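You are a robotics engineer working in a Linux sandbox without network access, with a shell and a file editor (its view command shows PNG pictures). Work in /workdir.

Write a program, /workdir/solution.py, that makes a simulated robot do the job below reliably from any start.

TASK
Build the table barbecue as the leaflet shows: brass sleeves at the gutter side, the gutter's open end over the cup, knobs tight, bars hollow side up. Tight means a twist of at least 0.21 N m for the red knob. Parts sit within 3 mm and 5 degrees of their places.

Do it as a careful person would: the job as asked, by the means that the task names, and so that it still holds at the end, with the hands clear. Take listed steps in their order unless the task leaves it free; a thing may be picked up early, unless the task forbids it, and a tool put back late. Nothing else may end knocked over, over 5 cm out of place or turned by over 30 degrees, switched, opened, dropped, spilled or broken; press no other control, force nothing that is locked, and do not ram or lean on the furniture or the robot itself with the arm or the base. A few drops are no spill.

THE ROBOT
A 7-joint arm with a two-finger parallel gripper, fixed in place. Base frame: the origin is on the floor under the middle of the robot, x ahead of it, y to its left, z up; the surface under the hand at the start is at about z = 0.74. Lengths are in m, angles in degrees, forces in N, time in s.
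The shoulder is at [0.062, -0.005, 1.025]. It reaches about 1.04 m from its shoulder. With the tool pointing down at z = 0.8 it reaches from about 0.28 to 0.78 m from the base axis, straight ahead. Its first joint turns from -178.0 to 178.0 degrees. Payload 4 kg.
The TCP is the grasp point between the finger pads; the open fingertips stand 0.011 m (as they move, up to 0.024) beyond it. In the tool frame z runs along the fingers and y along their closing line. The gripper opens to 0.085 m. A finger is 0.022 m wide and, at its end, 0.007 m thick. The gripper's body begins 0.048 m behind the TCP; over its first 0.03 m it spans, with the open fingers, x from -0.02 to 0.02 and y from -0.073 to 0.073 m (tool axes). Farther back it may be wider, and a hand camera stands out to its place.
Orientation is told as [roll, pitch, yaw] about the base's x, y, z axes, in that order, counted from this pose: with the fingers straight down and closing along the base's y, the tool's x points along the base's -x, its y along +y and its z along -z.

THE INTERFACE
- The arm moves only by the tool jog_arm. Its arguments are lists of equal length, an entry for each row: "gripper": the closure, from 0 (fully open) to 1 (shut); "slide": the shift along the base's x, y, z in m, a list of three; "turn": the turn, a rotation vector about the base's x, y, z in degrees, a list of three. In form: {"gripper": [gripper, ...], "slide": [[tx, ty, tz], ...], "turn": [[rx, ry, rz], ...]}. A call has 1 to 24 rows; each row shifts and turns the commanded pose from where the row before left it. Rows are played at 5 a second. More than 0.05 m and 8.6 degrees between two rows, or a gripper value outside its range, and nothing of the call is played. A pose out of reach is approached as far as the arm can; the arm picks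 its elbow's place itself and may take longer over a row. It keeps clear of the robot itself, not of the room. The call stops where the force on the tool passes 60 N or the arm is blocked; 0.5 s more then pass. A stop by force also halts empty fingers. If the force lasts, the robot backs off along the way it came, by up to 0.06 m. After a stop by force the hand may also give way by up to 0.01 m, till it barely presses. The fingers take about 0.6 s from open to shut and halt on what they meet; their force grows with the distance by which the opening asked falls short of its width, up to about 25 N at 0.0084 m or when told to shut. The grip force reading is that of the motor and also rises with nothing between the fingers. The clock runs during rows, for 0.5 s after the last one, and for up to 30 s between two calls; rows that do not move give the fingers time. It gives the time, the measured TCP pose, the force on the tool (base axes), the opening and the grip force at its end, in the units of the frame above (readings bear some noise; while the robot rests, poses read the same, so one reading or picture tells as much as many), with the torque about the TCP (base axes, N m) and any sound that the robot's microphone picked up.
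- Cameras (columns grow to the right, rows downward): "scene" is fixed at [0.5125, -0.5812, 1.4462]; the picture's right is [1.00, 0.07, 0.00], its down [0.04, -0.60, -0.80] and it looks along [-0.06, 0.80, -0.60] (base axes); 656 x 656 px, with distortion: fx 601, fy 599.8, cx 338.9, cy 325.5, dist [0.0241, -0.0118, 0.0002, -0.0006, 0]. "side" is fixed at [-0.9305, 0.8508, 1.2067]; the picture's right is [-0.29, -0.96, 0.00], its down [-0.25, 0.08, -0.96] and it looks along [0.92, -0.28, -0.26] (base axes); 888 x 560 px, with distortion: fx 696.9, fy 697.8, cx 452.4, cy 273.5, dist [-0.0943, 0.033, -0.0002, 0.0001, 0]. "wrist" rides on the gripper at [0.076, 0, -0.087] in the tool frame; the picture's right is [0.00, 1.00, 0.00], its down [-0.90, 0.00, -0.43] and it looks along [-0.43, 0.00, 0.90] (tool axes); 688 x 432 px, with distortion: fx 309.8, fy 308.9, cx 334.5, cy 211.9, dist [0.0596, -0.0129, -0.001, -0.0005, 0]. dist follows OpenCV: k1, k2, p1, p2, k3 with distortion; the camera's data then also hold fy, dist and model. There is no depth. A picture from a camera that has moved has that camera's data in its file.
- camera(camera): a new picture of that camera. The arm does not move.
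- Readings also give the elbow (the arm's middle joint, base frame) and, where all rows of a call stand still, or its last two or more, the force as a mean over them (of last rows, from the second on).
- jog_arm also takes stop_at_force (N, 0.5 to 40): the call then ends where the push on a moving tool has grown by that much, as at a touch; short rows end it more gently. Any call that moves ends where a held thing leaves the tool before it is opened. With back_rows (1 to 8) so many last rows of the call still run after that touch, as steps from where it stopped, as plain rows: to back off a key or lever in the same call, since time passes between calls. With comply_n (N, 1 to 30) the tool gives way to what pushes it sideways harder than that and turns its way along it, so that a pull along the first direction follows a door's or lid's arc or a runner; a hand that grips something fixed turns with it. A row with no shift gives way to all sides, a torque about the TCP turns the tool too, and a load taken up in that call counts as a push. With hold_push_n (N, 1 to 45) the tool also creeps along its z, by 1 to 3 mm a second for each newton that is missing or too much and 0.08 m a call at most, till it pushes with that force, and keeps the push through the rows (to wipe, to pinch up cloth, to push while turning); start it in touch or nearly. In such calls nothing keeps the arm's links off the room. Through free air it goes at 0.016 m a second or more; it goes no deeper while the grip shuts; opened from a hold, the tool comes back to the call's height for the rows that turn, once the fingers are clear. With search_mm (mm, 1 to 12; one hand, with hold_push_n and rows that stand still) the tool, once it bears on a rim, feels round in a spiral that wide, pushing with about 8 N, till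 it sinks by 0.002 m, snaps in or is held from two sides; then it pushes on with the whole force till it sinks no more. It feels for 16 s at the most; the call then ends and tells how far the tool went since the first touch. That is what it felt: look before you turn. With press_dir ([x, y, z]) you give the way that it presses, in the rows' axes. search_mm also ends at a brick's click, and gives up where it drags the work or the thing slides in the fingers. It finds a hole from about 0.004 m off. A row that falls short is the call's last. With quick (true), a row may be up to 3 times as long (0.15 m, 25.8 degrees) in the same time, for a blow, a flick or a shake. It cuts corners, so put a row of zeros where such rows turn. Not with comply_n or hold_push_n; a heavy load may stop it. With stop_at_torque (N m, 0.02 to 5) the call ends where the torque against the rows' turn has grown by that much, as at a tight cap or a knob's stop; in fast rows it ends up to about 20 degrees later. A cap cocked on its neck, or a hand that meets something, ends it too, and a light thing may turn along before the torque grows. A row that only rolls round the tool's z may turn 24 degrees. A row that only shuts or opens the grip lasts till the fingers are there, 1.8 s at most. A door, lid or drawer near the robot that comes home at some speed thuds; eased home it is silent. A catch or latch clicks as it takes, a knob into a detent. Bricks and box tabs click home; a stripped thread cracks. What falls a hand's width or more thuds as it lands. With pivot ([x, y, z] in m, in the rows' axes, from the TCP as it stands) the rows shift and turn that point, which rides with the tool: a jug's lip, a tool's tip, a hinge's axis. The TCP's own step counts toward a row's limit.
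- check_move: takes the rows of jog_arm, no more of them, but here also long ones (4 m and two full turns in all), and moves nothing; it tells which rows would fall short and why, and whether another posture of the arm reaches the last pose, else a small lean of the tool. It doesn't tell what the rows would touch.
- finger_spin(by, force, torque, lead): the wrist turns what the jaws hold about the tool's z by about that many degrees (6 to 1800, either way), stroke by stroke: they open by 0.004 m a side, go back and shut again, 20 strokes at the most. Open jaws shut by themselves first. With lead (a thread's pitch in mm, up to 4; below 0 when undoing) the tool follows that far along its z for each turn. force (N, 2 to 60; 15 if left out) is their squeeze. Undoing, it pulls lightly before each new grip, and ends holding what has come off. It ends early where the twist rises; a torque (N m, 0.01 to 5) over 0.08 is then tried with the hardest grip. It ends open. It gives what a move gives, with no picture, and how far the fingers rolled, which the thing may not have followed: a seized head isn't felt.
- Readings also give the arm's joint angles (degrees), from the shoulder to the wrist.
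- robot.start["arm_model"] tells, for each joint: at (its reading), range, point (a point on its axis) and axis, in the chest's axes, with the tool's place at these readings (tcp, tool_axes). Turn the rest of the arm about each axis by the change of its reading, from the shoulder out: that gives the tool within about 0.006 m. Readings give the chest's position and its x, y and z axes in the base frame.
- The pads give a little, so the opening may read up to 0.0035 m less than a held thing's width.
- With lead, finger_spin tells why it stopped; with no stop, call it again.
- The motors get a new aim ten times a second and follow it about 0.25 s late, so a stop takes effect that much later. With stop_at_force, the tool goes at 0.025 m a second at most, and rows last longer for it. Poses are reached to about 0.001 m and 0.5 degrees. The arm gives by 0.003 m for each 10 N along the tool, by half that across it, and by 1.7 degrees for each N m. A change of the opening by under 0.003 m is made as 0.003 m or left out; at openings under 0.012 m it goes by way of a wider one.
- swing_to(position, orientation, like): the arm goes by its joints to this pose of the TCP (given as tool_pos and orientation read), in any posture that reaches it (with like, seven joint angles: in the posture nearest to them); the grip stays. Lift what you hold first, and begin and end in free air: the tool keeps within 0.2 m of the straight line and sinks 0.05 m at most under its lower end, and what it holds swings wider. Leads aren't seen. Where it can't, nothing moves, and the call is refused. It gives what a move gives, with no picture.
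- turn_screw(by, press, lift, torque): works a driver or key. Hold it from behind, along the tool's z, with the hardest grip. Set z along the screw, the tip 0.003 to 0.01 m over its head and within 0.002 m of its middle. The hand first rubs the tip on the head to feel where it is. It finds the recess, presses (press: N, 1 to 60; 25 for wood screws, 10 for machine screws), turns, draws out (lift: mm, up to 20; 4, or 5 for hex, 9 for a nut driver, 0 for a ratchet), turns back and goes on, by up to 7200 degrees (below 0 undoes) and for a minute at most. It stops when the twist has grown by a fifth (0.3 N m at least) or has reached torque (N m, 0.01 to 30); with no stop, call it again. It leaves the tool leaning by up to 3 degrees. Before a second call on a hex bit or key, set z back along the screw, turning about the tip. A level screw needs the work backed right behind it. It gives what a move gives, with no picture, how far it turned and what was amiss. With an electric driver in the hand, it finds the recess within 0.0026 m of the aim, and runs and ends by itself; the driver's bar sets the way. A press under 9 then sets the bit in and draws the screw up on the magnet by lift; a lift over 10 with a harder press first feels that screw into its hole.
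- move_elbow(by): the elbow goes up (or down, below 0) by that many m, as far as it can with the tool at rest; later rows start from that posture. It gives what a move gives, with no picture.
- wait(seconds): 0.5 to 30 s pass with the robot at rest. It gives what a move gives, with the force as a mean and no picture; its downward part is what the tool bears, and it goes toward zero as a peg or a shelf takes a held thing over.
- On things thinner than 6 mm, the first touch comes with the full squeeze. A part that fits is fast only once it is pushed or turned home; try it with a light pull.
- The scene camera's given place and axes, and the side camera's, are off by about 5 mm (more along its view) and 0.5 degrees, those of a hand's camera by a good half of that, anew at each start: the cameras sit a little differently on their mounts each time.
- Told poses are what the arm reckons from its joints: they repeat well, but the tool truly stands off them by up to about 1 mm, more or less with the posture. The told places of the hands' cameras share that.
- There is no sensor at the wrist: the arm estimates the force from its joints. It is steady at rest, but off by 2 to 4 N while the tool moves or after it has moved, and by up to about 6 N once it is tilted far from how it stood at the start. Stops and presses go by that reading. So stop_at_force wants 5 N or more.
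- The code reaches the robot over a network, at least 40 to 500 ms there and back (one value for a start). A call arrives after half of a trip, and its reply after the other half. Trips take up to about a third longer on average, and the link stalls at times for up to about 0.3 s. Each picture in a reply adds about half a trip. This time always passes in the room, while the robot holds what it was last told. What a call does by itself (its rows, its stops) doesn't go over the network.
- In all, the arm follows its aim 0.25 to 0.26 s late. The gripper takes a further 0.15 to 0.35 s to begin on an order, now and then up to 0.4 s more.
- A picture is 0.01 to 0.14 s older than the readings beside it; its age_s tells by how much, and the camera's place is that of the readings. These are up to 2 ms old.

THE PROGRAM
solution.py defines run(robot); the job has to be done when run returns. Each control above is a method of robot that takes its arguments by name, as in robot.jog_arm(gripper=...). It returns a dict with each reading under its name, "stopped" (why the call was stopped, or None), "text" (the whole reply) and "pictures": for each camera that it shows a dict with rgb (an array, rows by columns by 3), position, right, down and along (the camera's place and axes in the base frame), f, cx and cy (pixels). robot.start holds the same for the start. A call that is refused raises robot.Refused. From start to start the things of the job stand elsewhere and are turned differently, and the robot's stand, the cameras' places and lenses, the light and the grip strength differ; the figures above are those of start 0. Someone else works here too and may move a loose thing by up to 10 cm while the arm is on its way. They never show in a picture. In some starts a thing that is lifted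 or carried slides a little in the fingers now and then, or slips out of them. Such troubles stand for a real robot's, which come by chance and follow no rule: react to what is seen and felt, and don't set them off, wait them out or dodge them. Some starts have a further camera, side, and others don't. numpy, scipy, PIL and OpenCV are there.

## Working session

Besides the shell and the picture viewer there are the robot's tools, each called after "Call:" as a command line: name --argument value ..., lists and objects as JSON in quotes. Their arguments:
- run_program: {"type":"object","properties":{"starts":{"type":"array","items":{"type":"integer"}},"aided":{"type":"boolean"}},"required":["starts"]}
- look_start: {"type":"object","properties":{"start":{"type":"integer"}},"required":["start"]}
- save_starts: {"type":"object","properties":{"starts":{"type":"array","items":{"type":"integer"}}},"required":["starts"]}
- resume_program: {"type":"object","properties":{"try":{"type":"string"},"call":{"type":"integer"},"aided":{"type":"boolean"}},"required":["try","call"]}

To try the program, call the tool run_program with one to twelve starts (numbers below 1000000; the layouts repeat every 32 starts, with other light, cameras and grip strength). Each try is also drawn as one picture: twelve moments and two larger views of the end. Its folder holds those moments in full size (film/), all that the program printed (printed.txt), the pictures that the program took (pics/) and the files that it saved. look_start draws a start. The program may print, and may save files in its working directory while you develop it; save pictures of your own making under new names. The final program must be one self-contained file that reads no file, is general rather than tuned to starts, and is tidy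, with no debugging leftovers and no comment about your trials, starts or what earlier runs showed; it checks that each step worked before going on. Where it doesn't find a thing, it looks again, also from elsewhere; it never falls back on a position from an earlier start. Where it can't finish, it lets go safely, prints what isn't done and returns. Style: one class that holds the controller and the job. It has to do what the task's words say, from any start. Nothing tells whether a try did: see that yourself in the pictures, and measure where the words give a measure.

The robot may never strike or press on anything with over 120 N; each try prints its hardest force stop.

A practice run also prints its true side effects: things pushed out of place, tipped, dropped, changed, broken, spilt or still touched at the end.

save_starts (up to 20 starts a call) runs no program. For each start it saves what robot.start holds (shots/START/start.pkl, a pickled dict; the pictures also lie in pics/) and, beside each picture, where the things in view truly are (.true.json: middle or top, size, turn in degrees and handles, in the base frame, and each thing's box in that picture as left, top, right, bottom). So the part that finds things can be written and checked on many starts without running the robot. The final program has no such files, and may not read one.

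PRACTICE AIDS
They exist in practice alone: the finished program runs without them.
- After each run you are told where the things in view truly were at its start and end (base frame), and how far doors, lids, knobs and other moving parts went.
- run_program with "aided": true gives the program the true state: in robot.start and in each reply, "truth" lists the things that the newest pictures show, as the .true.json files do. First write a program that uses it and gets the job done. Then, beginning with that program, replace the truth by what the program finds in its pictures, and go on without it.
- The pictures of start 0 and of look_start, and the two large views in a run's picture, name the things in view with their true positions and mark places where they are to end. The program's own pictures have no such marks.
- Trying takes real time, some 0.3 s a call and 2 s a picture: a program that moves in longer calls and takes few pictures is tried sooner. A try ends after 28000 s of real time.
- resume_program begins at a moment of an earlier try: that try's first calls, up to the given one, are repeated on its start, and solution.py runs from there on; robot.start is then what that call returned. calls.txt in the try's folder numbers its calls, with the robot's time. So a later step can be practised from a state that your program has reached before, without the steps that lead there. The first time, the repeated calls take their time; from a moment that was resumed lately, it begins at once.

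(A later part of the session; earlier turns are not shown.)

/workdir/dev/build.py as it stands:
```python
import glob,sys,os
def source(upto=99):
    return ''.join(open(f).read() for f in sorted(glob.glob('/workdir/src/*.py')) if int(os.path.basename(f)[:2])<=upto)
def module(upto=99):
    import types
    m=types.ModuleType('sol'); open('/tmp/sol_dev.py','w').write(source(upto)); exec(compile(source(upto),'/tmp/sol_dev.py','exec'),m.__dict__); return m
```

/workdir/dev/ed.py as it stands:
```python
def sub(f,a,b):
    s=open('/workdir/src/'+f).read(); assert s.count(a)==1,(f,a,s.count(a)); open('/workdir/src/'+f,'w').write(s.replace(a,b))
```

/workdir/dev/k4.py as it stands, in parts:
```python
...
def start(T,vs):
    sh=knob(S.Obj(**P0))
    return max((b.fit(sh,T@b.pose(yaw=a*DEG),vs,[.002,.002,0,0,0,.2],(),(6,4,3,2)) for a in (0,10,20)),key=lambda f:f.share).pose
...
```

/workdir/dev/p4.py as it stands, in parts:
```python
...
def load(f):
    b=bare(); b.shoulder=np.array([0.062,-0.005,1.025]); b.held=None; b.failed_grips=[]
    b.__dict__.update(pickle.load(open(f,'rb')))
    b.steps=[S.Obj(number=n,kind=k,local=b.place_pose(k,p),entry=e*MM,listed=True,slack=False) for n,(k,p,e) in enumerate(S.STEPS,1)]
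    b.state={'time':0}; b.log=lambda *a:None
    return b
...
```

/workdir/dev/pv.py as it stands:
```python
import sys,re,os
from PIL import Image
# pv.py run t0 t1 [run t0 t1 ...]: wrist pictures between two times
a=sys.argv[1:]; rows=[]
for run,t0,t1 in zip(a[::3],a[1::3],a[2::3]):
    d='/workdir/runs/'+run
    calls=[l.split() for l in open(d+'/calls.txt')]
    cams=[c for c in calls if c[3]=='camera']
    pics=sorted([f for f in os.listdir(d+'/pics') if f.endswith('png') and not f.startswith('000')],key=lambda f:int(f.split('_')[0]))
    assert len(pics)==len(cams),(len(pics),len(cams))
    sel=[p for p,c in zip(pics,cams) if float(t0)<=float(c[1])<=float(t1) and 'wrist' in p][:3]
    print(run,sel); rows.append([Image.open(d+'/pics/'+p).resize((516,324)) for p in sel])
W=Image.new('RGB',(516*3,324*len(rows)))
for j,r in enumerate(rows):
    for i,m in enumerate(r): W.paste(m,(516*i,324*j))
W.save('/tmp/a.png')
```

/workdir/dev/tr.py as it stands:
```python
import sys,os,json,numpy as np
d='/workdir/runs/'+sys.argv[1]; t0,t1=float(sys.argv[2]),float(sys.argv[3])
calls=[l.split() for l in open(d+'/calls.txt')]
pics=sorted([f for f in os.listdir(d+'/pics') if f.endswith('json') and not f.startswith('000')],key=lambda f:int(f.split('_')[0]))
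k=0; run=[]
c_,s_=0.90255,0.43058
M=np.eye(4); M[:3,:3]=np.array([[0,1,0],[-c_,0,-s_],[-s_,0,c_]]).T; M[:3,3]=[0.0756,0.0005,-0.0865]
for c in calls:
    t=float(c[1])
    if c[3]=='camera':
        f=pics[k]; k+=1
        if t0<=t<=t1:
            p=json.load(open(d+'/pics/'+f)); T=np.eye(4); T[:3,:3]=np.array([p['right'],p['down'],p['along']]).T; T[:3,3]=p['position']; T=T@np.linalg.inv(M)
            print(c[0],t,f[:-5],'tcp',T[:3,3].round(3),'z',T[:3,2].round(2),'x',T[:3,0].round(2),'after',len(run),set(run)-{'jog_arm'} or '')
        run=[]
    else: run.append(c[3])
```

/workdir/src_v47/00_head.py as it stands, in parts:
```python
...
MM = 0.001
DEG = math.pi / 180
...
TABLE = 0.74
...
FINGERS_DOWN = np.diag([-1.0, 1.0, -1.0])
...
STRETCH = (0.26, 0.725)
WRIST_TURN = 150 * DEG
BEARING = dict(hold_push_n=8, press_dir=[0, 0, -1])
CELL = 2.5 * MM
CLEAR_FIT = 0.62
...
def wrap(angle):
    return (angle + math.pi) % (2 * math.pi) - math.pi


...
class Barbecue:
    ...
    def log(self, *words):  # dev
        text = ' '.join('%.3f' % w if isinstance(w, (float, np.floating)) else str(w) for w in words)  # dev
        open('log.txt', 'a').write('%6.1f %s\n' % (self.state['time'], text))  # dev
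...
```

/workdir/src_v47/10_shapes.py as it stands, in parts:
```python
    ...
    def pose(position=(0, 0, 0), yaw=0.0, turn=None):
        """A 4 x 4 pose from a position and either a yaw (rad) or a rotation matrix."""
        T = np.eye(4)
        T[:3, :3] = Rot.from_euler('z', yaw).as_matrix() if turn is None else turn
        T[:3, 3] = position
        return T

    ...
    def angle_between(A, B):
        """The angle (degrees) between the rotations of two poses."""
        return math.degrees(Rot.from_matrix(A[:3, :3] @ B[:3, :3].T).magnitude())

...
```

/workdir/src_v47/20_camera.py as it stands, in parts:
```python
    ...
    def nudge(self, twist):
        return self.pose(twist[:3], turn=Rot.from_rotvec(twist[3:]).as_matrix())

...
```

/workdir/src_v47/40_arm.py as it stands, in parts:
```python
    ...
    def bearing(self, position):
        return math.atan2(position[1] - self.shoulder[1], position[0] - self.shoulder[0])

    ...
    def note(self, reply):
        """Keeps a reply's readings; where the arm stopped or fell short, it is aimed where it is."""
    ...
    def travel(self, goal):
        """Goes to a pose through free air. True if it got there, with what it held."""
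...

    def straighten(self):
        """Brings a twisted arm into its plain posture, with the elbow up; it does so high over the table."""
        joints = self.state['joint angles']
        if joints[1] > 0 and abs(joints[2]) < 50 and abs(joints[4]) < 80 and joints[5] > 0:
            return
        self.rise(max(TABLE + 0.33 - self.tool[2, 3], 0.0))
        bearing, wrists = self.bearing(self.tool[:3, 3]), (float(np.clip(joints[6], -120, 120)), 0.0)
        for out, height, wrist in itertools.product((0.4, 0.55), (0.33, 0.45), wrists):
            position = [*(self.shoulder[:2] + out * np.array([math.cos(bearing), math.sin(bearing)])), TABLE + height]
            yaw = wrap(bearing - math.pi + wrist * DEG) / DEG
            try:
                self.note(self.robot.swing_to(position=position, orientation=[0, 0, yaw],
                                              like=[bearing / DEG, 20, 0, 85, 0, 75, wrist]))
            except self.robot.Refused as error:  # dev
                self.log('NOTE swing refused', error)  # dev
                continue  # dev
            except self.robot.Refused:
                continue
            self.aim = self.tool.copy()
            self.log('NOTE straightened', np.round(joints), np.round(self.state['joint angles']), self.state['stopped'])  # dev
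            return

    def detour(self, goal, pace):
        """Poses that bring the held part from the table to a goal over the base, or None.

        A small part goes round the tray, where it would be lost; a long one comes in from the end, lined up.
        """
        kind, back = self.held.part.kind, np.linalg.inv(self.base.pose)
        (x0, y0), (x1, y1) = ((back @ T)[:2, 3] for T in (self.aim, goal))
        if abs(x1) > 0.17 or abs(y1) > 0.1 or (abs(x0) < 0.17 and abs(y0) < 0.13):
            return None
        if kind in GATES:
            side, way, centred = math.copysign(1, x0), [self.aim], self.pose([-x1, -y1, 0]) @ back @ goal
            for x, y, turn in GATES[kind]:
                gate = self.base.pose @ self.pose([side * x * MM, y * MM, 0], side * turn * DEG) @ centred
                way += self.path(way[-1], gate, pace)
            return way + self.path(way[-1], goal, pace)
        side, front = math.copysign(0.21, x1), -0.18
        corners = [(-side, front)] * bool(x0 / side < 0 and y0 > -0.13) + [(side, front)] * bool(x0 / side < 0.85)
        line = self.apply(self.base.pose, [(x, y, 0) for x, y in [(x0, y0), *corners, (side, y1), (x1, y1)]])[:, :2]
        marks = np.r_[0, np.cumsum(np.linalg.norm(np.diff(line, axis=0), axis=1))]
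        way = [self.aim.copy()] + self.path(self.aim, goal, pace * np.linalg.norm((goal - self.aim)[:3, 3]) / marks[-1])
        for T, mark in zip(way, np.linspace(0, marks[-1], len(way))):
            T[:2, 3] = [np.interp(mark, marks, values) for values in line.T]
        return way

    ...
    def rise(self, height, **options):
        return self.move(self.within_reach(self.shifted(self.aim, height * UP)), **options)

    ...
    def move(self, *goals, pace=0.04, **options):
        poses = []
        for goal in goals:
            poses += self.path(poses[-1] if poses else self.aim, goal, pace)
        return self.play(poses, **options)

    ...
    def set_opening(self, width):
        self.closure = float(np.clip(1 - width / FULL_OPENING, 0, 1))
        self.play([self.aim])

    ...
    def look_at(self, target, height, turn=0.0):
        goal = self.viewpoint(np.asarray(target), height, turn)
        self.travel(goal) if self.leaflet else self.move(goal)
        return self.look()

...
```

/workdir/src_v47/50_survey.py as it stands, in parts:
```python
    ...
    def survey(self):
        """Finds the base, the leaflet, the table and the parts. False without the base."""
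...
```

```bash
cd /workdir; python dev/tr.py 047_start210 2085 2295; python dev/tr.py 047_start206 260 342; python - <<'E'
import pickle,glob
f=sorted(glob.glob('/workdir/shots/*/start.pkl'))[0]
s=pickle.load(open(f,'rb')); print(s['arm_model']); print({k:v for k,v in s.items() if k not in('pictures','arm_model','text')})
E
```

```text
1142 2093.0 1202_wrist tcp [0.596 0.383 0.884] z [ 0.23  0.23 -0.95] x [0.67 0.67 0.32] after 9 
1144 2095.5 1204_wrist tcp [0.596 0.383 0.871] z [ 0.23  0.23 -0.95] x [0.67 0.67 0.32] after 1 
1154 2107.9 1214_wrist tcp [0.596 0.383 0.951] z [ 0.23  0.22 -0.95] x [0.67 0.67 0.32] after 9 
1157 2115.7 1217_wrist tcp [0.174 0.624 0.886] z [ 0.24  0.24 -0.94] x [0.68 0.65 0.34] after 2 
1160 2119.2 1220_wrist tcp [0.174 0.624 0.795] z [ 0.24  0.24 -0.94] x [0.68 0.65 0.34] after 2 
1170 2137.8 1230_wrist tcp [0.567 0.411 0.883] z [ 0.28  0.28 -0.92] x [0.65 0.65 0.4 ] after 9 
1175 2142.3 1235_wrist tcp [0.567 0.411 0.871] z [ 0.28  0.29 -0.91] x [0.65 0.65 0.41] after 4 
1185 2154.4 1245_wrist tcp [0.567 0.411 0.952] z [ 0.29  0.28 -0.91] x [0.65 0.65 0.4 ] after 9 
1187 2160.6 1247_wrist tcp [0.193 0.565 0.885] z [ 0.23  0.25 -0.94] x [0.64 0.69 0.34] after 1 
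1190 2164.0 1250_wrist tcp [0.193 0.565 0.795] z [ 0.23  0.25 -0.94] x [0.64 0.69 0.34] after 2 
1204 2186.7 1264_wrist tcp [0.337 0.588 0.96 ] z [ 0.07  0.15 -0.99] x [0.99 0.11 0.09] after 13 
1206 2190.7 1266_wrist tcp [0.298 0.558 0.961] z [ 0.16  0.38 -0.91] x [0.36 0.84 0.41] after 1 
1208 2194.7 1268_wrist tcp [0.292 0.607 0.96 ] z [ 0.07  0.15 -0.99] x [-0.6   0.8   0.08] after 1 
1210 2228.9 1271_wrist tcp [0.139 0.637 1.   ] z [ 0.06  0.49 -0.87] x [0.11 0.86 0.49] after 1 
1212 2231.9 1273_wrist tcp [0.217 0.521 1.   ] z [ 0.08  0.27 -0.96] x [0.28 0.92 0.29] after 1 
1214 2236.0 1275_wrist tcp [0.388 0.319 0.999] z [ 0.06  0.05 -1.  ] x [0.72 0.69 0.08] after 1 
1216 2240.2 1277_wrist tcp [0.587 0.146 1.   ] z [ 0.28  0.07 -0.96] x [0.92 0.26 0.28] after 1 
1218 2243.3 1279_wrist tcp [0.704 0.06  1.   ] z [ 0.51  0.05 -0.86] x [0.86 0.08 0.51] after 1 
1220 2246.6 1281_wrist tcp [0.71  0.249 1.   ] z [ 0.5   0.19 -0.85] x [0.79 0.3  0.53] after 1 
1222 2260.1 1283_wrist tcp [0.765 0.228 1.   ] z [ 0.21  0.08 -0.97] x [ 0.65 -0.76  0.08] after 1 
1224 2263.7 1285_wrist tcp [0.767 0.025 1.   ] z [ 0.21  0.02 -0.98] x [ 0.42 -0.9   0.07] after 1 
1226 2267.0 1287_wrist tcp [0.616 0.112 0.999] z [ 0.12  0.03 -0.99] x [ 0.58 -0.82  0.04] after 1 
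1228 2271.4 1289_wrist tcp [0.406 0.28  1.   ] z [ 0.02  0.02 -1.  ] x [ 0.9  -0.44  0.01] after 1 
1230 2275.8 1291_wrist tcp [0.26  0.527 0.999] z [ 0.04  0.11 -0.99] x [1.   0.05 0.04] after 1 
1232 2279.2 1293_wrist tcp [0.185 0.686 1.   ] z [ 0.03  0.21 -0.98] x [0.97 0.21 0.07] after 1 
1234 2293.7 1295_wrist tcp [0.212 0.523 0.885] z [ 0.25  0.24 -0.94] x [0.66 0.66 0.35] after 1 
168 260.8 195_wrist tcp [0.255 0.192 0.795] z [ 0.07 -0.25 -0.97] x [ 0.24 -0.93  0.26] after 2 
175 267.6 203_wrist tcp [0.255 0.191 0.771] z [ 0.07 -0.25 -0.97] x [ 0.25 -0.93  0.26] after 6 
179 276.8 207_wrist tcp [0.532 0.201 0.889] z [ 0.25  0.07 -0.97] x [0.94 0.24 0.25] after 3 
184 280.5 213_wrist tcp [0.532 0.2   0.877] z [ 0.25  0.07 -0.97] x [0.94 0.25 0.25] after 4 
194 293.7 224_wrist tcp [0.532 0.2   0.917] z [ 0.25  0.07 -0.97] x [0.94 0.24 0.26] after 9 
196 297.4 226_wrist tcp [0.429 0.127 0.884] z [ 0.12 -0.12 -0.99] x [ 0.69 -0.7   0.17] after 1 
199 300.7 229_wrist tcp [0.429 0.127 0.804] z [ 0.12 -0.12 -0.99] x [ 0.69 -0.7   0.17] after 2 
206 308.0 236_wrist tcp [0.428 0.126 0.775] z [ 0.12 -0.13 -0.98] x [ 0.69 -0.7   0.17] after 6 
214 321.6 245_wrist tcp [0.279 0.338 0.96 ] z [-0.    0.01 -1.  ] x [ 1.    0.01 -0.  ] after 7 
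216 324.7 247_wrist tcp [0.264 0.36  0.96 ] z [ 0.01  0.01 -1.  ] x [0.49 0.87 0.01] after 1 
218 327.9 249_wrist tcp [0.237 0.361 0.961] z [ 0.    0.01 -1.  ] x [-0.51  0.86  0.  ] after 1 
220 340.1 252_wrist tcp [0.427 0.046 0.885] z [ 0.05  0.17 -0.98] x [0.26 0.95 0.17] after 1 
{'at': [16.59, 15.26, -24.32, 98.58, 6.74, 67.6, 137.29], 'range': [[-175.0, 175.0], [-126.0, 126.0], [-175.0, 175.0], [2.0, 145.0], [-175.0, 175.0], [-117.0, 117.0], [-175.0, 175.0]], 'point': [[0.06, 0.0, -0.1284], [0.0615, -0.0052, 0.0], [0.1164, 0.0045, 0.203], [0.1654, 0.0252, 0.4066], [0.3029, 0.1608, 0.3279], [0.3747, 0.2273, 0.2875], [0.3746, 0.2275, 0.1201]], 'axis': [[0.0, 0.0, 1.0], [-0.2855, 0.9584, 0.0], [-0.2522, -0.0751, -0.9648], [-0.6409, 0.7599, 0.1084], [-0.6793, -0.6272, 0.381], [-0.6784, 0.7347, -0.0002], [-0.0001, 0.0001, 1.0]], 'slides': [False, False, False, False, False, False, False], 'tcp': [0.3746, 0.2274, -0.022], 'tool_axes': [[-1.0, -0.0002, -0.0001], [-0.0002, 1.0, -0.0001], [0.0001, -0.0001, -1.0]]}
{'stopped': None, 'time': 0.0, 'tool_pos': [0.3747, 0.2275, 1.003], 'orientation': [0.0, 0.0, 0.0], 'force': [0.0, 0.0, 0.0], 'ft_torque': [0.0, 0.0, 0.0], 'gripper_width': 0.0852, 'gripper_force': 0.0, 'joint angles': [16.6, 15.3, -24.3, 98.6, 6.7, 67.6, 137.3], 'elbow': [0.1651, 0.025, 1.4311], 'chest position': [-0.0001, -0.0001, 1.0248], 'chest axes': [[1.0, 0.0002, 0.0], [-0.0002, 1.0, 0.0], [0.0, 0.0, 1.0]]}
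```

```bash
cd /workdir; sed -n 1190,1204p runs/047_start210/calls.txt | tr '\n' ';'; python dev/pv.py 047_start210 2186 2195 047_start210 2228 2237 047_start210 2275 2280 047_start206 321 328
```

```text
1190 2164.0 s camera;1191 2165.0 s jog_arm;1192 2165.9 s jog_arm;1193 2166.9 s jog_arm;1194 2167.8 s jog_arm;1195 2169.9 s jog_arm;1196 2171.3 s jog_arm;1197 2173.1 s jog_arm;1198 2178.0 s jog_arm;1199 2179.3 s jog_arm;1200 2180.6 s jog_arm;1201 2181.8 s jog_arm;1202 2183.4 s jog_arm;1203 2186.5 s jog_arm;1204 2186.7 s camera;047_start210 ['1264_wrist.png', '1266_wrist.png', '1268_wrist.png']
047_start210 ['1271_wrist.png', '1273_wrist.png', '1275_wrist.png']
047_start210 ['1291_wrist.png', '1293_wrist.png']
047_start206 ['245_wrist.png', '247_wrist.png', '249_wrist.png']
```

View /tmp/a.png

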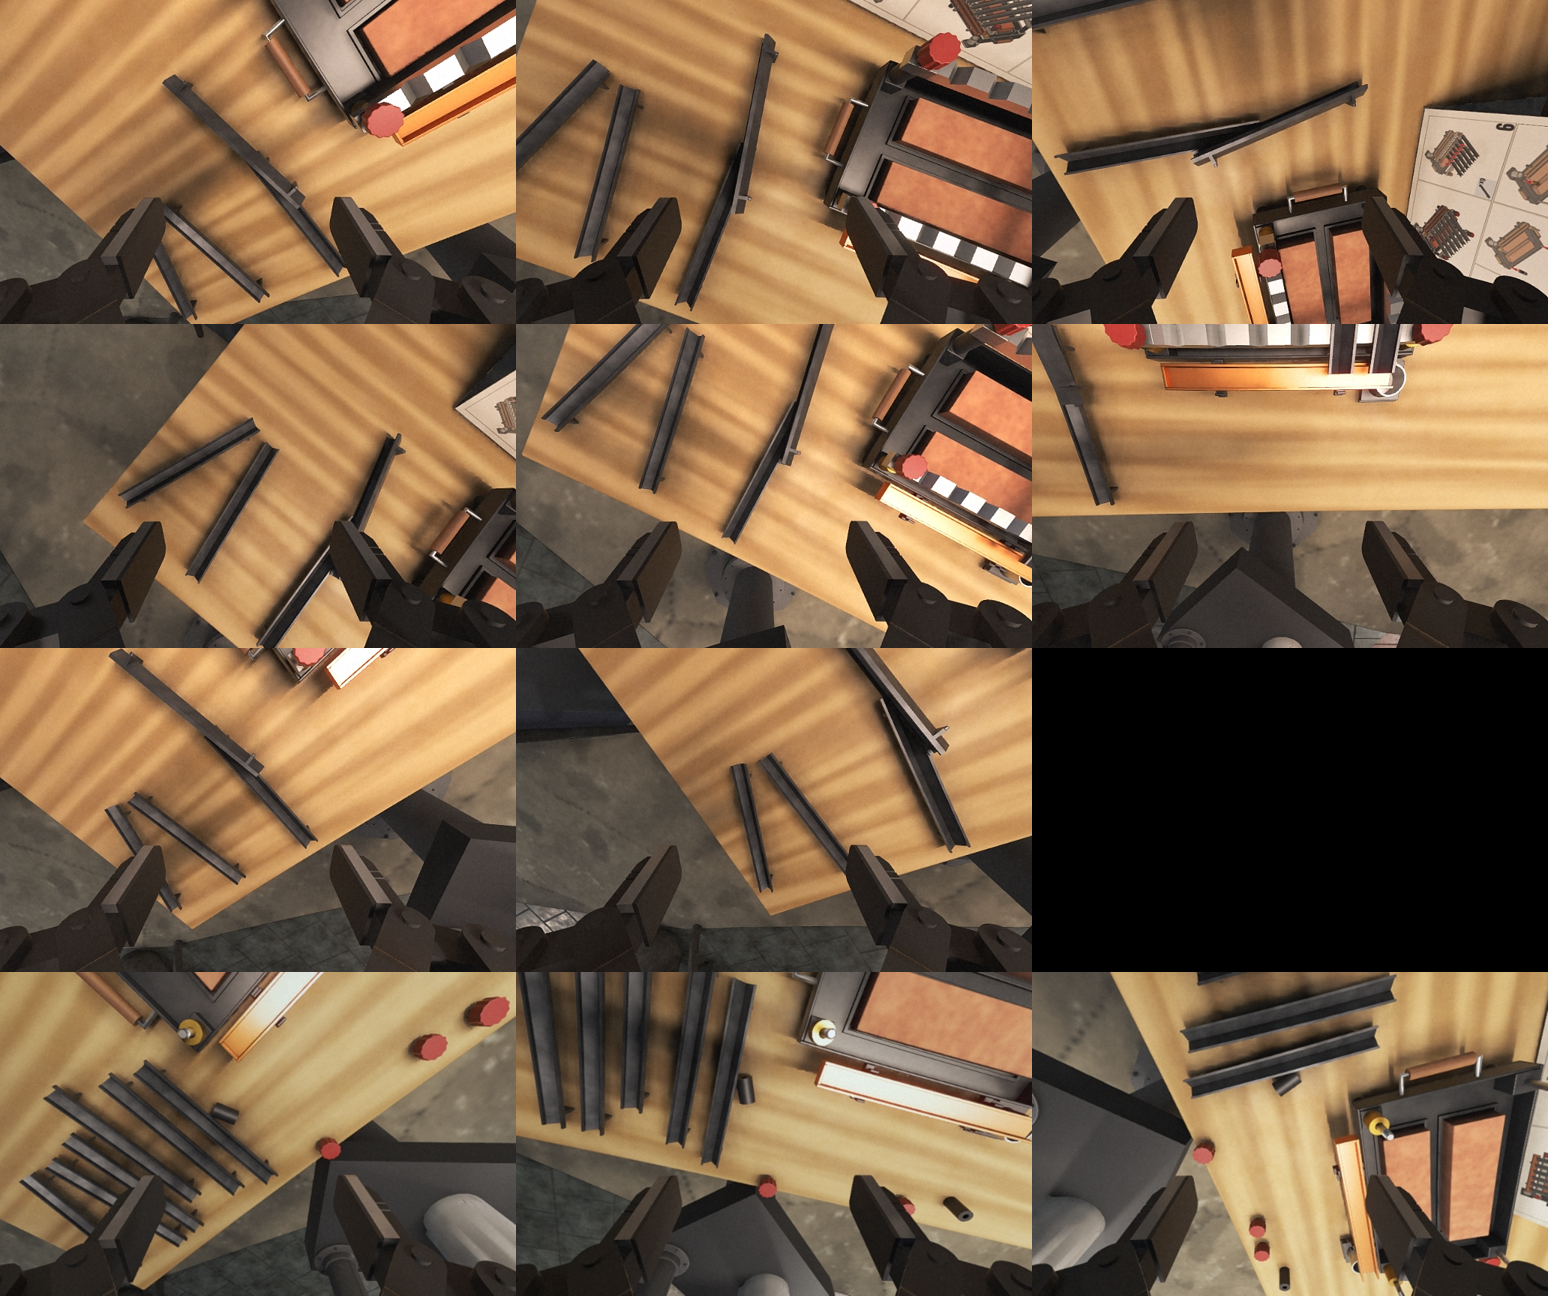

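```bash
cd /workdir/dev; cat x21.py | head -60; cat mk.py; cat > e51.py <<'E'
from ed import sub
old=open('../src/40_arm.py').read()
a=old.index('    def straighten(self):'); b=old.index('    def detour(')
new='''    def tool_with(self, joints):
        """The tool pose at some joint angles (degrees), by the arm's model."""
        start = self.robot.start
        model, T = start['arm_model'], self.pose(start['chest position'], turn=np.transpose(start['chest axes']))
        for angle, at, point, axis in zip(joints, model['at'], np.array(model['point']), np.array(model['axis'])):
            T = T @ self.pose(point) @ self.nudge([0, 0, 0, *(axis * (angle - at) * DEG)]) @ self.pose(-point)
        return T @ self.pose(model['tcp'], turn=np.transpose(model['tool_axes']))

    def swing(self, joints):
        """Swings the arm to about some joint angles (degrees). True if it could."""
        T = self.tool_with(joints)
        orientation = Rot.from_matrix(T[:3, :3] @ FINGERS_DOWN).as_euler('xyz', degrees=True)
        try:
            self.note(self.robot.swing_to(position=T[:3, 3].tolist(), orientation=orientation.tolist(),
                                          like=np.asarray(joints, float).tolist()))
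        except self.robot.Refused as error:  # dev
            self.log('NOTE swing refused', np.round(joints), str(error)[:200])  # dev
            return False  # dev
        except self.robot.Refused:
            return False
        self.aim = self.tool.copy()
        self.log('NOTE swung', np.round(joints), np.round(self.state['joint angles']), self.tool[:3, 3].round(3), self.state['stopped'])  # dev
        return not self.state['stopped']

    def straighten(self):
        """Brings a twisted arm into its plain posture, with the elbow up; it does so high over the table.

        Where one swing will not do, it raises the wrist, untwists the arm up there, and comes down, in short swings.
        """
        joints = self.state['joint angles']
        if joints[1] > 0 and abs(joints[2]) < 50 and abs(joints[4]) < 80 and joints[5] > 0:
            return
        self.rise(max(TABLE + 0.33 - self.tool[2, 3], 0.0))
        joints = np.array(self.state['joint angles'])
        self.log('NOTE straighten', np.round(joints), self.tool[:3, 3].round(3))  # dev
        plain = np.array([self.bearing(self.tool[:3, 3]) / DEG, 12, 0, 88, 0, 80, np.clip(joints[6], -120, 120)])
        if self.swing(plain):
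            return
        raised = np.array([0, 1, 0, 1, 0, 0, 0], bool)
        for goal in (np.where(raised, HIGH_POSTURE, joints), np.where(raised, HIGH_POSTURE, plain), plain):
            for stage in np.linspace(joints, goal, 1 + math.ceil(np.abs(goal - joints).max() / 30))[1:]:
                if not self.swing(stage) and self.state['stopped']:
                    return
            joints = goal

'''
open('../src/40_arm.py','w').write(old[:a]+new+old[b:])
sub('00_head.py','WRIST_TURN = 150 * DEG\n','WRIST_TURN = 150 * DEG\nHIGH_POSTURE = (0, 10, 0, 75, 0, 0, 0)\n')
E
python e51.py
```

```text
import warnings; warnings.simplefilter("ignore")
class Dev(Barbecue):
    NAMES={'firebrick':'brick','fat cup':'cup','fat gutter':'gutter','notched rail':'rail','short brass sleeve':'brass sleeve','long black sleeve':'black sleeve','grill bar':'bar'}
    def truths(self):
        d={}
        for cam in ('scene','wrist'):
            for t in self.robot.camera(camera=cam).get('truth') or []:
                d[t['name'],tuple(t['centre'])]=t
        return list(d.values())
    def tell(self,kind):
        if 'truth' not in self.robot.start: return
        B=np.linalg.inv(self.base.pose)
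        self.log('NOTE truth',[(self.apply(B,t['centre'])/MM).round().astype(int).tolist()+[t['tilt']] for t in self.truths() if self.NAMES.get(t['name'],'knob')==kind and not any(p.kind==kind and np.linalg.norm(p.pose[:2,3]-t['centre'][:2])<0.003 and not t['tilt']>6 for p in self.parts)])
    def after(self,step,done):
        k=step.number-1
        self.log('DONE',k,done,np.round(self.state['joint angles'])); dump(self,'state%d.pkl'%k)
    def grade(self):
        if 'truth' not in self.robot.start or self.base is None: return
        import json
        T=self.truths(); json.dump(dict(truth=T,base=self.base.pose.tolist()),open('end.json','w'))

class Arm:
    """opens the fingers once on the way, over the base"""
    def __init__(s,robot): s.r=robot; s.b=None; s.armed=None
    def __getattr__(s,k): return getattr(s.r,k)
    def jog_arm(s,**a):
        b=s.b
        if s.armed is not None and b.held:
            p=np.array(b.state['tool_pos'])+np.cumsum(a['slide'],0); g=(b.tool@b.held.grip-b.tool)[:3,3]
            L=b.apply(np.linalg.inv(b.base.pose),p+g)
            d=np.linalg.norm(L[:,:2]-s.goal,axis=1); k=np.nonzero(d<s.armed)[0]
            if len(k):
                k=max(int(k[0])-1,0); s.armed=None; n=min(k+4,24)
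                z=[[0,0,0]]*4
                r=s.r.jog_arm(gripper=[b.closure]*k+[b.closure-0.22]*(n-k),slide=(a['slide']+z)[:n],turn=(a['turn']+z)[:n])
                r=dict(r); r['stopped']='the held thing left the tool (test)'; b.closure-=0.22
                return r
        return s.r.jog_arm(**a)
class Drop(Dev):
    left=0
    def bring(self,plan):
        st=plan.step
        if st.listed and self.left>0:
            self.left-=1; self.robot.goal=st.local[:2,3]
            self.robot.armed=self.rng.uniform(0.03,0.11); self.log('NOTE drop within',self.robot.armed)
            dump(self,'drop%d_%d.pkl'%(st.number,self.left))
        r=super().bring(plan); self.robot.armed=None
        return r
    def push(self,plan):
        self.log('NOTE push width',plan.width); return super().push(plan)
    def build(self):
        if not self.survey(): return
        self.rng=rng=np.random.default_rng(int(abs(self.base.pose[0,3])*1e6))
        self.tighten=self.quick
        for n in (rng.choice([5,7]),11,13):
            step=self.steps[n-1]; self.left=1
            if n==13: step=self.steps[12]
            done=self.install(step); self.after(step,done)
            if self.state['time']>650: break
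        self.steps=[]
import sys; sys.path.insert(0,'/workdir/dev')
import build
open('/workdir/solution.py','w').write(build.source(98)+'\n'+open('/workdir/dev/resume.py').read()+open(sys.argv[1]).read())
```

```bash
cd /workdir/dev; sed -n 60,90p x21.py; cat resume.py | head -30; cat > x22.py <<'E'
import warnings; warnings.simplefilter("ignore")
class Dev(Barbecue):
    def P(self,p,z,x):
        z=np.array(z,float); z/=np.linalg.norm(z); x=np.array(x,float); x-=z*(x@z); x/=np.linalg.norm(x)
        return self.pose(p,turn=np.c_[x,np.cross(z,x),z])
    def J(self,w): self.log(w,np.round(self.state['joint angles']),self.tool[:3,3].round(3),self.state['stopped'],'fk err',np.linalg.norm((self.tool_with(self.state['joint angles'])-self.tool)[:3,3])/MM,self.angle_between(self.tool_with(self.state['joint angles']),self.tool))
    def build(self):
        self.steps=[]
        if not self.survey(): return
        self.J('surveyed')
        if np.linalg.norm(self.base.pose[:2,3]-[0.496,0.353])<0.01:
            self.set_opening(0.03)
            seq=[([0.255,0.342,0.96],[0,0,-1],[1,0.06,0]),([0.223,0.325,0.876],[0,0,-1],[0.92,-0.39,0]),([0.223,0.325,0.81],[0,0,-1],[0.92,-0.39,0]),
                 ([-0.035,0.498,0.788],[0,0,-1],[-0.18,0.98,0]),([-0.035,0.498,0.87],[0,0,-1],[-0.18,0.98,0]),None,
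                 ([-0.044,0.494,0.876],[0.57,0.11,-0.82],[-0.8,-0.15,-0.58]),([-0.046,0.495,0.79],[0.57,0.11,-0.82],[-0.8,-0.15,-0.58]),
                 ([-0.046,0.481,0.79],[0.46,0.67,-0.58],[0.32,0.48,0.82]),([-0.046,0.481,0.876],[0.46,0.67,-0.58],[0.32,0.48,0.82]),None]
            for s in seq:
                if s is None: self.straighten(); self.J('straightened'); continue
                T=self.P(*s)
                if np.linalg.norm((T-self.tool)[:2,3])<0.005 and self.angle_between(T,self.tool)<3: self.move(T)
                else: self.travel(T)
                self.J('at')
            self.look_at(self.base.pose[:3,3],0.2); self.J('look')
            return
        rng=np.random.default_rng(int(abs(self.base.pose[0,3])*1e6))
        b=self.bearing(self.base.pose[:3,3])/DEG
        for k in range(3):
            self.rise(max(TABLE+0.33-self.tool[2,3],0))
            j=np.array(self.state['joint angles'])
            while True:
                q3=rng.uniform(-170,170); q=np.array([b+q3*rng.uniform(0.5,1),rng.uniform(5,50),q3,rng.uniform(70,120),rng.uniform(-170,170),rng.uniform(-110,110),rng.uniform(-170,170)])
                T=self.tool_with(q)
                if abs(q[0])<170 and TABLE+0.33<T[2,3]<TABLE+0.5 and abs(wrap(self.bearing(T[:3,3])-b*DEG))<0.8 and np.linalg.norm((T[:3,3]-self.shoulder)[:2])>0.35: break
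            r=np.array([0,1,0,1,0,0,0],bool); log,self.log=self.log,lambda *a:None
            for goal in (np.where(r,HIGH_POSTURE,j),np.where(r,HIGH_POSTURE,q),q):
                for st in np.linspace(j,goal,1+math.ceil(np.abs(goal-j).max()/40))[1:]: self.swing(st)
                j=goal
            self.log=log
            self.log('twist to',np.round(q)); self.J('twisted'); self.straighten(); self.J('straightened')
def run(robot):
    Dev(robot).run()
E
python mk.py x22.py; cd ..; python -c "import solution"
```

```text
        self.steps=[]
    def quick(self,part,step,left):
        self.inspect=lambda *a:0.0
        return True
    def finish(self,plan,allowed):
        r=super().finish(plan,allowed); self.__dict__.pop('inspect',None); return r

def run(robot):
    a=Arm(robot); b=Drop(a); a.b=b
    try: b.run()
    except Exception:
        import traceback; b.log('NOTE CRASH',traceback.format_exc()); print(traceback.format_exc()[-600:])
    b.grade()
def resumed(robot, state, start, closure=0.0, cls=None):
    import pickle
    class P:
        def __getattr__(s, k): return getattr(robot, k)
    p = P(); import os; p.start = pickle.load(open('/workdir/shots/%d/start.pkl' % (start if os.path.exists('/workdir/shots/%d' % start) else start % 32), 'rb'))
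    b = (cls or Barbecue)(p)
    b.__dict__.update(pickle.load(open(state, 'rb')))
    b.closure = closure
    for q in b.parts:
        if q.place: q.place = b.steps[q.place.number - 1]
    b.aim = None
    b.note(robot.wait(seconds=0.5))
    return b
def dump(b, name):
    import pickle
    pickle.dump(dict(base=b.base,leaflet=b.leaflet,table=b.table,parts=b.parts,mount_error=b.mount_error,wood=b.wood,mount=b.mount,held=b.held,bias=b.bias,sightings=b.sightings),open(name,'wb'))
```

Call:
run_program --starts '[206,201,202]' --aided true

```text
start 206: the program ran to its end; ended at 104 s after 71 calls; force stops 0; side effects: none; picture: runs/048_start206/film.png
truly, at the start (base frame, m): firebrick middle [0.542, 0.061, 0.751], turned 41.0 degrees; firebrick middle [0.612, 0.004, 0.751], turned 43.0 degrees; fat cup middle [0.789, 0.155, 0.757], turned 76.0 degrees; fat gutter middle [0.326, 0.238, 0.75], turned -41.0 degrees; notched rail middle [0.678, -0.027, 0.748], turned 47.0 degrees; short brass sleeve middle [0.227, 0.267, 0.751], turned -52.0 degrees; short brass sleeve middle [0.255, 0.189, 0.751], turned -34.0 degrees; notched rail middle [0.754, -0.095, 0.748], turned 50.0 degrees; long black sleeve middle [0.428, 0.126, 0.756], turned 48.0 degrees; long black sleeve middle [0.429, 0.049, 0.756], turned 104.0 degrees; grill bar middle [0.221, 0.386, 0.751], turned -45.0 degrees; grill bar middle [0.202, 0.433, 0.751], turned -47.0 degrees; grill bar middle [0.187, 0.5, 0.751], turned -46.0 degrees; grill bar middle [0.123, 0.5, 0.751], turned -46.0 degrees; grill bar middle [0.087, 0.532, 0.751], turned -44.0 degrees; grill bar middle [0.044, 0.597, 0.751], turned -60.0 degrees
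truly, at the end (base frame, m): firebrick middle [0.542, 0.061, 0.751], turned 41.0 degrees; firebrick middle [0.612, 0.004, 0.751], turned 43.0 degrees; fat cup middle [0.789, 0.155, 0.757], turned 76.0 degrees; fat gutter middle [0.326, 0.238, 0.75], turned -41.0 degrees; notched rail middle [0.678, -0.027, 0.748], turned 47.0 degrees; short brass sleeve middle [0.227, 0.267, 0.751], turned -52.0 degrees; short brass sleeve middle [0.255, 0.189, 0.751], turned -34.0 degrees; notched rail middle [0.754, -0.095, 0.748], turned 50.0 degrees; long black sleeve middle [0.428, 0.126, 0.756], turned 48.0 degrees; long black sleeve middle [0.429, 0.049, 0.756], turned 104.0 degrees; grill bar middle [0.221, 0.386, 0.751], turned -45.0 degrees; grill bar middle [0.202, 0.433, 0.751], turned -47.0 degrees; grill bar middle [0.187, 0.5, 0.751], turned -46.0 degrees; grill bar middle [0.123, 0.5, 0.751], turned -46.0 degrees; grill bar middle [0.087, 0.532, 0.751], turned -44.0 degrees; grill bar middle [0.044, 0.597, 0.751], turned -60.0 degrees

start 201: the program ran to its end; ended at 131 s after 54 calls; force stops 0; side effects: none; picture: runs/048_start201/film.png
truly, at the start (base frame, m): firebrick middle [0.407, -0.341, 0.751], turned -4.0 degrees; firebrick middle [0.419, -0.461, 0.751], turned 4.0 degrees; fat cup middle [0.651, -0.426, 0.757], turned 104.0 degrees; fat gutter middle [0.398, -0.126, 0.75], turned -95.0 degrees; notched rail middle [0.457, -0.634, 0.748], turned -158.0 degrees; short brass sleeve middle [0.297, 0.047, 0.751], turned 25.0 degrees; short brass sleeve middle [0.335, -0.023, 0.751], turned -80.0 degrees; notched rail middle [0.501, -0.531, 0.748], turned 4.0 degrees; long black sleeve middle [0.294, -0.093, 0.756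], turned -100.0 degrees; long black sleeve middle [0.324, -0.274, 0.756], turned 160.0 degrees; grill bar middle [0.458, 0.12, 0.751], turned -88.0 degrees; grill bar middle [0.438, 0.165, 0.751], turned -91.0 degrees; grill bar middle [0.455, 0.219, 0.751], turned -89.0 degrees; grill bar middle [0.427, 0.263, 0.751], turned -90.0 degrees; grill bar middle [0.465, 0.33, 0.751], turned -89.0 degrees; grill bar middle [0.524, 0.394, 0.751], turned 101.0 degrees
truly, at the end (base frame, m): firebrick middle [0.407, -0.341, 0.751], turned -4.0 degrees; firebrick middle [0.419, -0.461, 0.751], turned 4.0 degrees; fat cup middle [0.651, -0.426, 0.757], turned 104.0 degrees; fat gutter middle [0.398, -0.126, 0.75], turned -95.0 degrees; notched rail middle [0.457, -0.634, 0.748], turned -158.0 degrees; short brass sleeve middle [0.297, 0.047, 0.751], turned 25.0 degrees; short brass sleeve middle [0.335, -0.023, 0.751], turned -80.0 degrees; notched rail middle [0.501, -0.531, 0.748], turned 4.0 degrees; long black sleeve middle [0.294, -0.093, 0.756], turned -100.0 degrees; long black sleeve middle [0.324, -0.274, 0.756], turned 160.0 degrees; grill bar middle [0.458, 0.12, 0.751], turned -88.0 degrees; grill bar middle [0.438, 0.165, 0.751], turned -91.0 degrees; grill bar middle [0.455, 0.219, 0.751], turned -89.0 degrees; grill bar middle [0.427, 0.263, 0.751], turned -90.0 degrees; grill bar middle [0.465, 0.33, 0.751], turned -89.0 degrees; grill bar middle [0.524, 0.394, 0.751], turned 101.0 degrees

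start 202: the program ran to its end; ended at 132 s after 58 calls; force stops 0; side effects: none; picture: runs/048_start202/film.png
truly, at the start (base frame, m): firebrick middle [0.576, 0.171, 0.751], turned 38.0 degrees; firebrick middle [0.622, 0.088, 0.751], turned 46.0 degrees; fat cup middle [0.817, 0.269, 0.757], turned -115.0 degrees; fat gutter middle [0.374, 0.349, 0.75], turned -47.0 degrees; notched rail middle [0.718, 0.091, 0.748], turned 45.0 degrees; short brass sleeve middle [0.217, 0.372, 0.751], turned -114.0 degrees; short brass sleeve middle [0.297, 0.293, 0.751], turned -53.0 degrees; notched rail middle [0.845, 0.052, 0.748], turned -159.0 degrees; long black sleeve middle [0.385, 0.238, 0.756], turned -17.0 degrees; long black sleeve middle [0.477, 0.205, 0.756], turned -140.0 degrees; grill bar middle [0.302, 0.534, 0.751], turned -44.0 degrees; grill bar middle [0.244, 0.541, 0.751], turned -45.0 degrees; grill bar middle [0.198, 0.569, 0.751], turned -49.0 degrees; grill bar middle [0.167, 0.611, 0.751], turned -46.0 degrees; grill bar middle [0.127, 0.683, 0.751], turned -55.0 degrees; grill bar middle [0.128, 0.781, 0.751], turned -46.0 degrees
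truly, at the end (base frame, m): firebrick middle [0.576, 0.171, 0.751], turned 38.0 degrees; firebrick middle [0.622, 0.088, 0.751], turned 46.0 degrees; fat cup middle [0.817, 0.269, 0.757], turned -115.0 degrees; fat gutter middle [0.374, 0.349, 0.75], turned -47.0 degrees; notched rail middle [0.718, 0.091, 0.748], turned 45.0 degrees; short brass sleeve middle [0.217, 0.372, 0.751], turned -114.0 degrees; short brass sleeve middle [0.297, 0.293, 0.751], turned -53.0 degrees; notched rail middle [0.845, 0.052, 0.748], turned -159.0 degrees; long black sleeve middle [0.385, 0.238, 0.756], turned -17.0 degrees; long black sleeve middle [0.477, 0.205, 0.756], turned -140.0 degrees; grill bar middle [0.302, 0.534, 0.751], turned -44.0 degrees; grill bar middle [0.244, 0.541, 0.751], turned -45.0 degrees; grill bar middle [0.198, 0.569, 0.751], turned -49.0 degrees; grill bar middle [0.167, 0.611, 0.751], turned -46.0 degrees; grill bar middle [0.127, 0.683, 0.751], turned -55.0 degrees; grill bar middle [0.128, 0.781, 0.751], turned -46.0 degrees
```

```bash
cd /workdir; for n in 206 201 202; do echo == $n; sed -n '/surveyed/,$p' runs/048_start$n/log.txt | cut -c1-330; done
```

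```text
== 206
  37.6 surveyed [ 62.  29. -35.  86.  24.  51. -18.] [0.111 0.57  1.   ] None fk err 1.060 0.147
  61.4 at [ 49.  18. -14. 103.   5.  60. -62.] [0.255 0.341 0.96 ] None fk err 1.000 0.080
  63.8 at [ 56.  22. -10. 116.   5.  43. -91.] [0.223 0.324 0.875] None fk err 1.374 0.099
  64.8 at [ 58.  30.  -7. 120.   7.  30. -93.] [0.223 0.324 0.81 ] None fk err 0.438 0.098
  69.5 at [ 79.  50. -36.  92.  36.  50. -30.] [-0.035  0.497  0.787] None fk err 0.608 0.089
  70.8 at [ 77.  44. -42.  88.  32.  61. -26.] [-0.035  0.497  0.87 ] None fk err 1.155 0.082
  70.8 straightened [ 77.  44. -42.  88.  32.  61. -26.] [-0.035  0.497  0.87 ] None fk err 1.155 0.082
  75.4 at [ 98.  53. -45.  83.  62.  89.  34.] [-0.045  0.493  0.876] None fk err 0.847 0.121
  76.6 at [ 99.  61. -42.  85.  67.  83.  27.] [-0.047  0.493  0.789] None fk err 1.165 0.083
  86.9 at [128.  53.  -6. 120. -81. -58.  10.] [-0.047  0.482  0.791] None fk err 0.577 0.082
  88.6 at [133.  39.   2. 121. -92. -52.  25.] [-0.046  0.482  0.877] None fk err 1.269 0.080
  91.7 NOTE straighten [ 160.   17.   36.  110. -123.  -52.   73.] [-0.047  0.482  1.07 ]
  91.7 NOTE swing refused [103.  12.   0.  88.   0.  80.  73.] it found no way there; nothing moved
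  91.7 NOTE swing refused [ 160.   14.   36.   92. -123.  -52.   73.] it found no way there; nothing moved
  91.7 NOTE swing refused [ 160.   10.   36.   75. -123.  -52.   73.] it found no way there; nothing moved
  91.7 NOTE swing refused [149.  10.  28.  75. -98. -25.  73.] it found no way there; nothing moved
  91.7 NOTE swing refused [137.  10.  21.  75. -74.   1.  73.] it found no way there; nothing moved
  91.7 NOTE swing refused [126.  10.  14.  75. -49.  27.  73.] it found no way there; nothing moved
  91.7 NOTE swing refused [114.  10.   7.  75. -25.  54.  73.] it found no way there; nothing moved
  91.7 NOTE swing refused [103.  10.   0.  75.   0.  80.  73.] it found no way there; nothing moved
  91.7 NOTE swing refused [103.  12.   0.  88.   0.  80.  73.] it found no way there; nothing moved
  91.7 straightened [ 160.   17.   36.  110. -123.  -52.   73.] [-0.047  0.482  1.07 ] None fk err 1.165 0.070
  95.1 NOTE travel fell short [ 168.   18.   57.  111. -134.  -42.   87.]
  97.1 NOTE straighten [ 174.   18.   64.  108. -139.  -43.   94.] [-0.004  0.493  1.093]
  97.1 NOTE swing refused [97. 12.  0. 88.  0. 80. 94.] it found no way there; nothing moved
  97.1 NOTE swing refused [ 174.   14.   64.   92. -139.  -43.   94.] it found no way there; nothing moved
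  97.1 NOTE swing refused [ 174.   10.   64.   75. -139.  -43.   94.] it found no way there; nothing moved
  97.1 NOTE swing refused [ 159.   10.   51.   75. -111.  -19.   94.] it found no way there; nothing moved
  97.1 NOTE swing refused [143.  10.  38.  75. -83.   6.  94.] it found no way there; nothing moved
  97.1 NOTE swing refused [128.  10.  26.  75. -55.  31.  94.] it found no way there; nothing moved
  97.1 NOTE swing refused [113.  10.  13.  75. -28.  55.  94.] it found no way there; nothing moved
  97.1 NOTE swing refused [97. 10.  0. 75.  0. 80. 94.] it found no way there; nothing moved
  97.1 NOTE swing refused [97. 12.  0. 88.  0. 80. 94.] it found no way there; nothing moved
  99.1 NOTE travel fell short [ 174.   18.   64.  108. -139.  -43.   94.]
 100.7 NOTE straighten [ 174.   18.   64.  108. -139.  -44.   94.] [-0.004  0.493  1.094]
 100.7 NOTE swing refused [97. 12.  0. 88.  0. 80. 94.] it found no way there; nothing moved
 100.7 NOTE swing refused [ 174.   14.   64.   92. -139.  -44.   94.] it found no way there; nothing moved
 100.7 NOTE swing refused [ 174.   10.   64.   75. -139.  -44.   94.] it found no way there; nothing moved
 100.7 NOTE swing refused [ 159.   10.   51.   75. -111.  -19.   94.] it found no way there; nothing moved
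 100.7 NOTE swing refused [143.  10.  38.  75. -83.   6.  94.] it found no way there; nothing moved
 100.7 NOTE swing refused [128.  10.  26.  75. -55.  31.  94.] it found no way there; nothing moved
 100.7 NOTE swing refused [113.  10.  13.  75. -28.  55.  94.] it found no way there; nothing moved
 100.7 NOTE swing refused [97. 10.  0. 75.  0. 80. 94.] it found no way there; nothing moved
 100.7 NOTE swing refused [97. 12.  0. 88.  0. 80. 94.] it found no way there; nothing moved
 100.7 look [ 174.   18.   64.  108. -139.  -44.   94.] [-0.004  0.493  1.094] None fk err 1.097 0.042
== 201
  38.9 surveyed [49. 23. 16. 89. -9. 52.  7.] [0.491 0.334 1.   ] None fk err 0.371 0.042
  78.3 twist to [-33.   9. -32. 110.  73. 104. 151.]
  78.3 twisted [-30.   8. -29. 110.  73. 103. 152.] [ 0.277 -0.306  1.229] None fk err 0.819 0.037
  78.3 straightened [-30.   8. -29. 110.  73. 103. 152.] [ 0.277 -0.306  1.229] None fk err 0.819 0.037
  97.5 twist to [-50.  40. -45. 117.  68. -73.  60.]
  97.5 twisted [-50.  39. -44. 117.  68. -74.  60.] [0.606 0.094 1.229] None fk err 0.692 0.085
  98.2 NOTE straighten [-50.  39. -44. 117.  68. -74.  60.] [0.607 0.094 1.23 ]
 106.8 NOTE swung [10. 12.  0. 88.  0. 80. 60.] [10. 12.  0. 88.  0. 80. 59.] [0.451 0.069 1.072] None
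 106.8 straightened [10. 12.  0. 88.  0. 80. 59.] [0.451 0.069 1.072] None fk err 0.482 0.131
 122.0 twist to [ 64.  47.  94. 102.  54. -58.  77.]
 122.0 twisted [ 64.  45.  91. 102.  54. -55.  80.] [0.743 0.191 1.204] None fk err 0.610 0.026
 122.7 NOTE straighten [ 64.  45.  91. 102.  54. -55.  80.] [0.743 0.191 1.204]
 130.2 NOTE swung [16. 12.  0. 88.  0. 80. 80.] [16. 12.  1. 88. -0. 80. 80.] [0.442 0.108 1.073] None
 130.2 straightened [16. 12.  1. 88. -0. 80. 80.] [0.442 0.108 1.073] None fk err 0.756 0.087
== 202
  40.3 surveyed [ 93.  28.  16.  86. -14.  38.  10.] [0.138 0.632 1.001] None fk err 1.548 0.077
  76.3 twist to [  27.   20.  -32.  104.  -84.   28. -105.]
  76.3 twisted [  28.   20.  -31.  104.  -85.   28. -104.] [0.274 0.589 1.135] None fk err 0.997 0.063
  77.3 NOTE straighten [  28.   20.  -31.  104.  -85.   28. -104.] [0.274 0.589 1.135]
  82.5 NOTE swung [  70.   12.    0.   88.    0.   80. -104.] [  69.   12.   -1.   88.    0.   80. -105.] [0.195 0.374 1.073] None
  82.5 straightened [  69.   12.   -1.   88.    0.   80. -105.] [0.195 0.374 1.073] None fk err 1.072 0.078
 106.8 twist to [ 90.  24.  69. 104.  24.  46. 144.]
 106.8 twisted [ 91.  25.  71. 104.  22.  46. 145.] [0.533 0.125 1.073] None fk err 1.016 0.082
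 107.8 NOTE straighten [ 91.  24.  71. 104.  22.  46. 145.] [0.533 0.126 1.073]
 107.8 NOTE swing refused [ 15.  12.   0.  88.   0.  80. 120.] it found no way there; nothing moved
 110.4 NOTE swung [ 91.  10.  71.  75.  22.  46. 145.] [ 92.  11.  73.  75.  20.  46. 147.] [0.627 0.191 1.359] None
 112.7 NOTE swung [ 66.  10.  47.  75.  15.  57. 137.] [ 63.  10.  43.  75.  16.  57. 136.] [0.611 0.156 1.267] None
 114.8 NOTE swung [ 40.  10.  24.  75.   7.  69. 128.] [ 39.  10.  21.  75.   8.  68. 128.] [0.57  0.132 1.202] None
 116.8 NOTE swung [ 15.  10.   0.  75.   0.  80. 120.] [ 15.  10.  -0.  75.   0.  80. 120.] [0.511 0.121 1.168] None
 118.3 NOTE swung [ 15.  12.   0.  88.   0.  80. 120.] [ 14.  12.  -1.  88.   0.  80. 120.] [0.443 0.104 1.072] None
 118.3 straightened [ 14.  12.  -1.  88.   0.  80. 120.] [0.443 0.104 1.072] None fk err 0.817 0.087
 126.0 twist to [123.  22.  93.  86.   6.  69. 116.]
 126.0 twisted [ 83.   9.  56.  75.   6.  73. 116.] [0.502 0.229 1.226] None fk err 1.315 0.135
 127.5 NOTE straighten [ 83.   9.  56.  75.   6.  73. 116.] [0.502 0.229 1.225]
 131.0 NOTE swung [ 27.  12.   0.  88.   0.  80. 116.] [ 26.  12.  -1.  88.   0.  80. 115.] [0.413 0.184 1.072] None
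 131.0 straightened [ 26.  12.  -1.  88.   0.  80. 115.] [0.413 0.184 1.072] None fk err 1.252 0.144
```

```bash
cd /workdir/dev; python - <<'E'
s=open('x22.py').read()
a=s.index("        if np.linalg.norm(self.base.pose[:2,3]"); b=s.index("def run(robot)")
s=s[:a]+'''        self.set_opening(0.03)
        seq=[([-0.035,0.498,0.87],[0,0,-1],[-0.18,0.98,0]),
             ([-0.044,0.494,0.876],[0.57,0.11,-0.82],[-0.8,-0.15,-0.58]),([-0.046,0.495,0.80],[0.57,0.11,-0.82],[-0.8,-0.15,-0.58]),
             ([-0.046,0.481,0.80],[0.46,0.67,-0.58],[0.32,0.48,0.82]),([-0.046,0.481,0.876],[0.46,0.67,-0.58],[0.32,0.48,0.82])]
        def twist():
            self.travel(self.P([0.223,0.325,0.876],[0,0,-1],[0.92,-0.39,0]))
            for s in seq:
                T=self.P(*s)
                if np.linalg.norm((T-self.tool)[:2,3])<0.005 and self.angle_between(T,self.tool)<3: self.move(T)
                else: self.travel(T)
            self.J('twisted')
        q=lambda:np.array(self.state['joint angles'])
        twist()
        self.rise(TABLE+0.33-self.tool[2,3]); self.J('risen')
        for q1 in (150,135,120,110,100,90,75):
            j=q(); j[0]=q1
            if self.swing(j): break
        self.straighten(); self.J('A')
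        if q()[5]<0:
            self.note(self.robot.move_elbow(by=0.1)); self.J('elbow up'); self.straighten(); self.J('B')
        if q()[5]<0:
            self.note(self.robot.move_elbow(by=-0.1)); self.J('elbow down'); self.straighten(); self.J('C')
        if q()[5]>0:
            for q1 in (105,115,125,135,150):
                self.swing([q1,10,0,75,0,80,0])
            self.swing([60,10,0,75,0,80,0])
            twist(); self.rise(0.05); self.J('low')
            self.swing([100,12,0,88,0,80,30])
            if q()[5]<0:
                self.rise(TABLE+0.33-self.tool[2,3]); self.J('risen')
                self.note(self.robot.move_elbow(by=0.1)); self.J('elbow up'); self.straighten(); self.J('D')
'''+s[b:]
open('x23.py','w').write(s)
E
python mk.py x23.py; cd ..; python -c "import solution"
```

```text
(no output)
```

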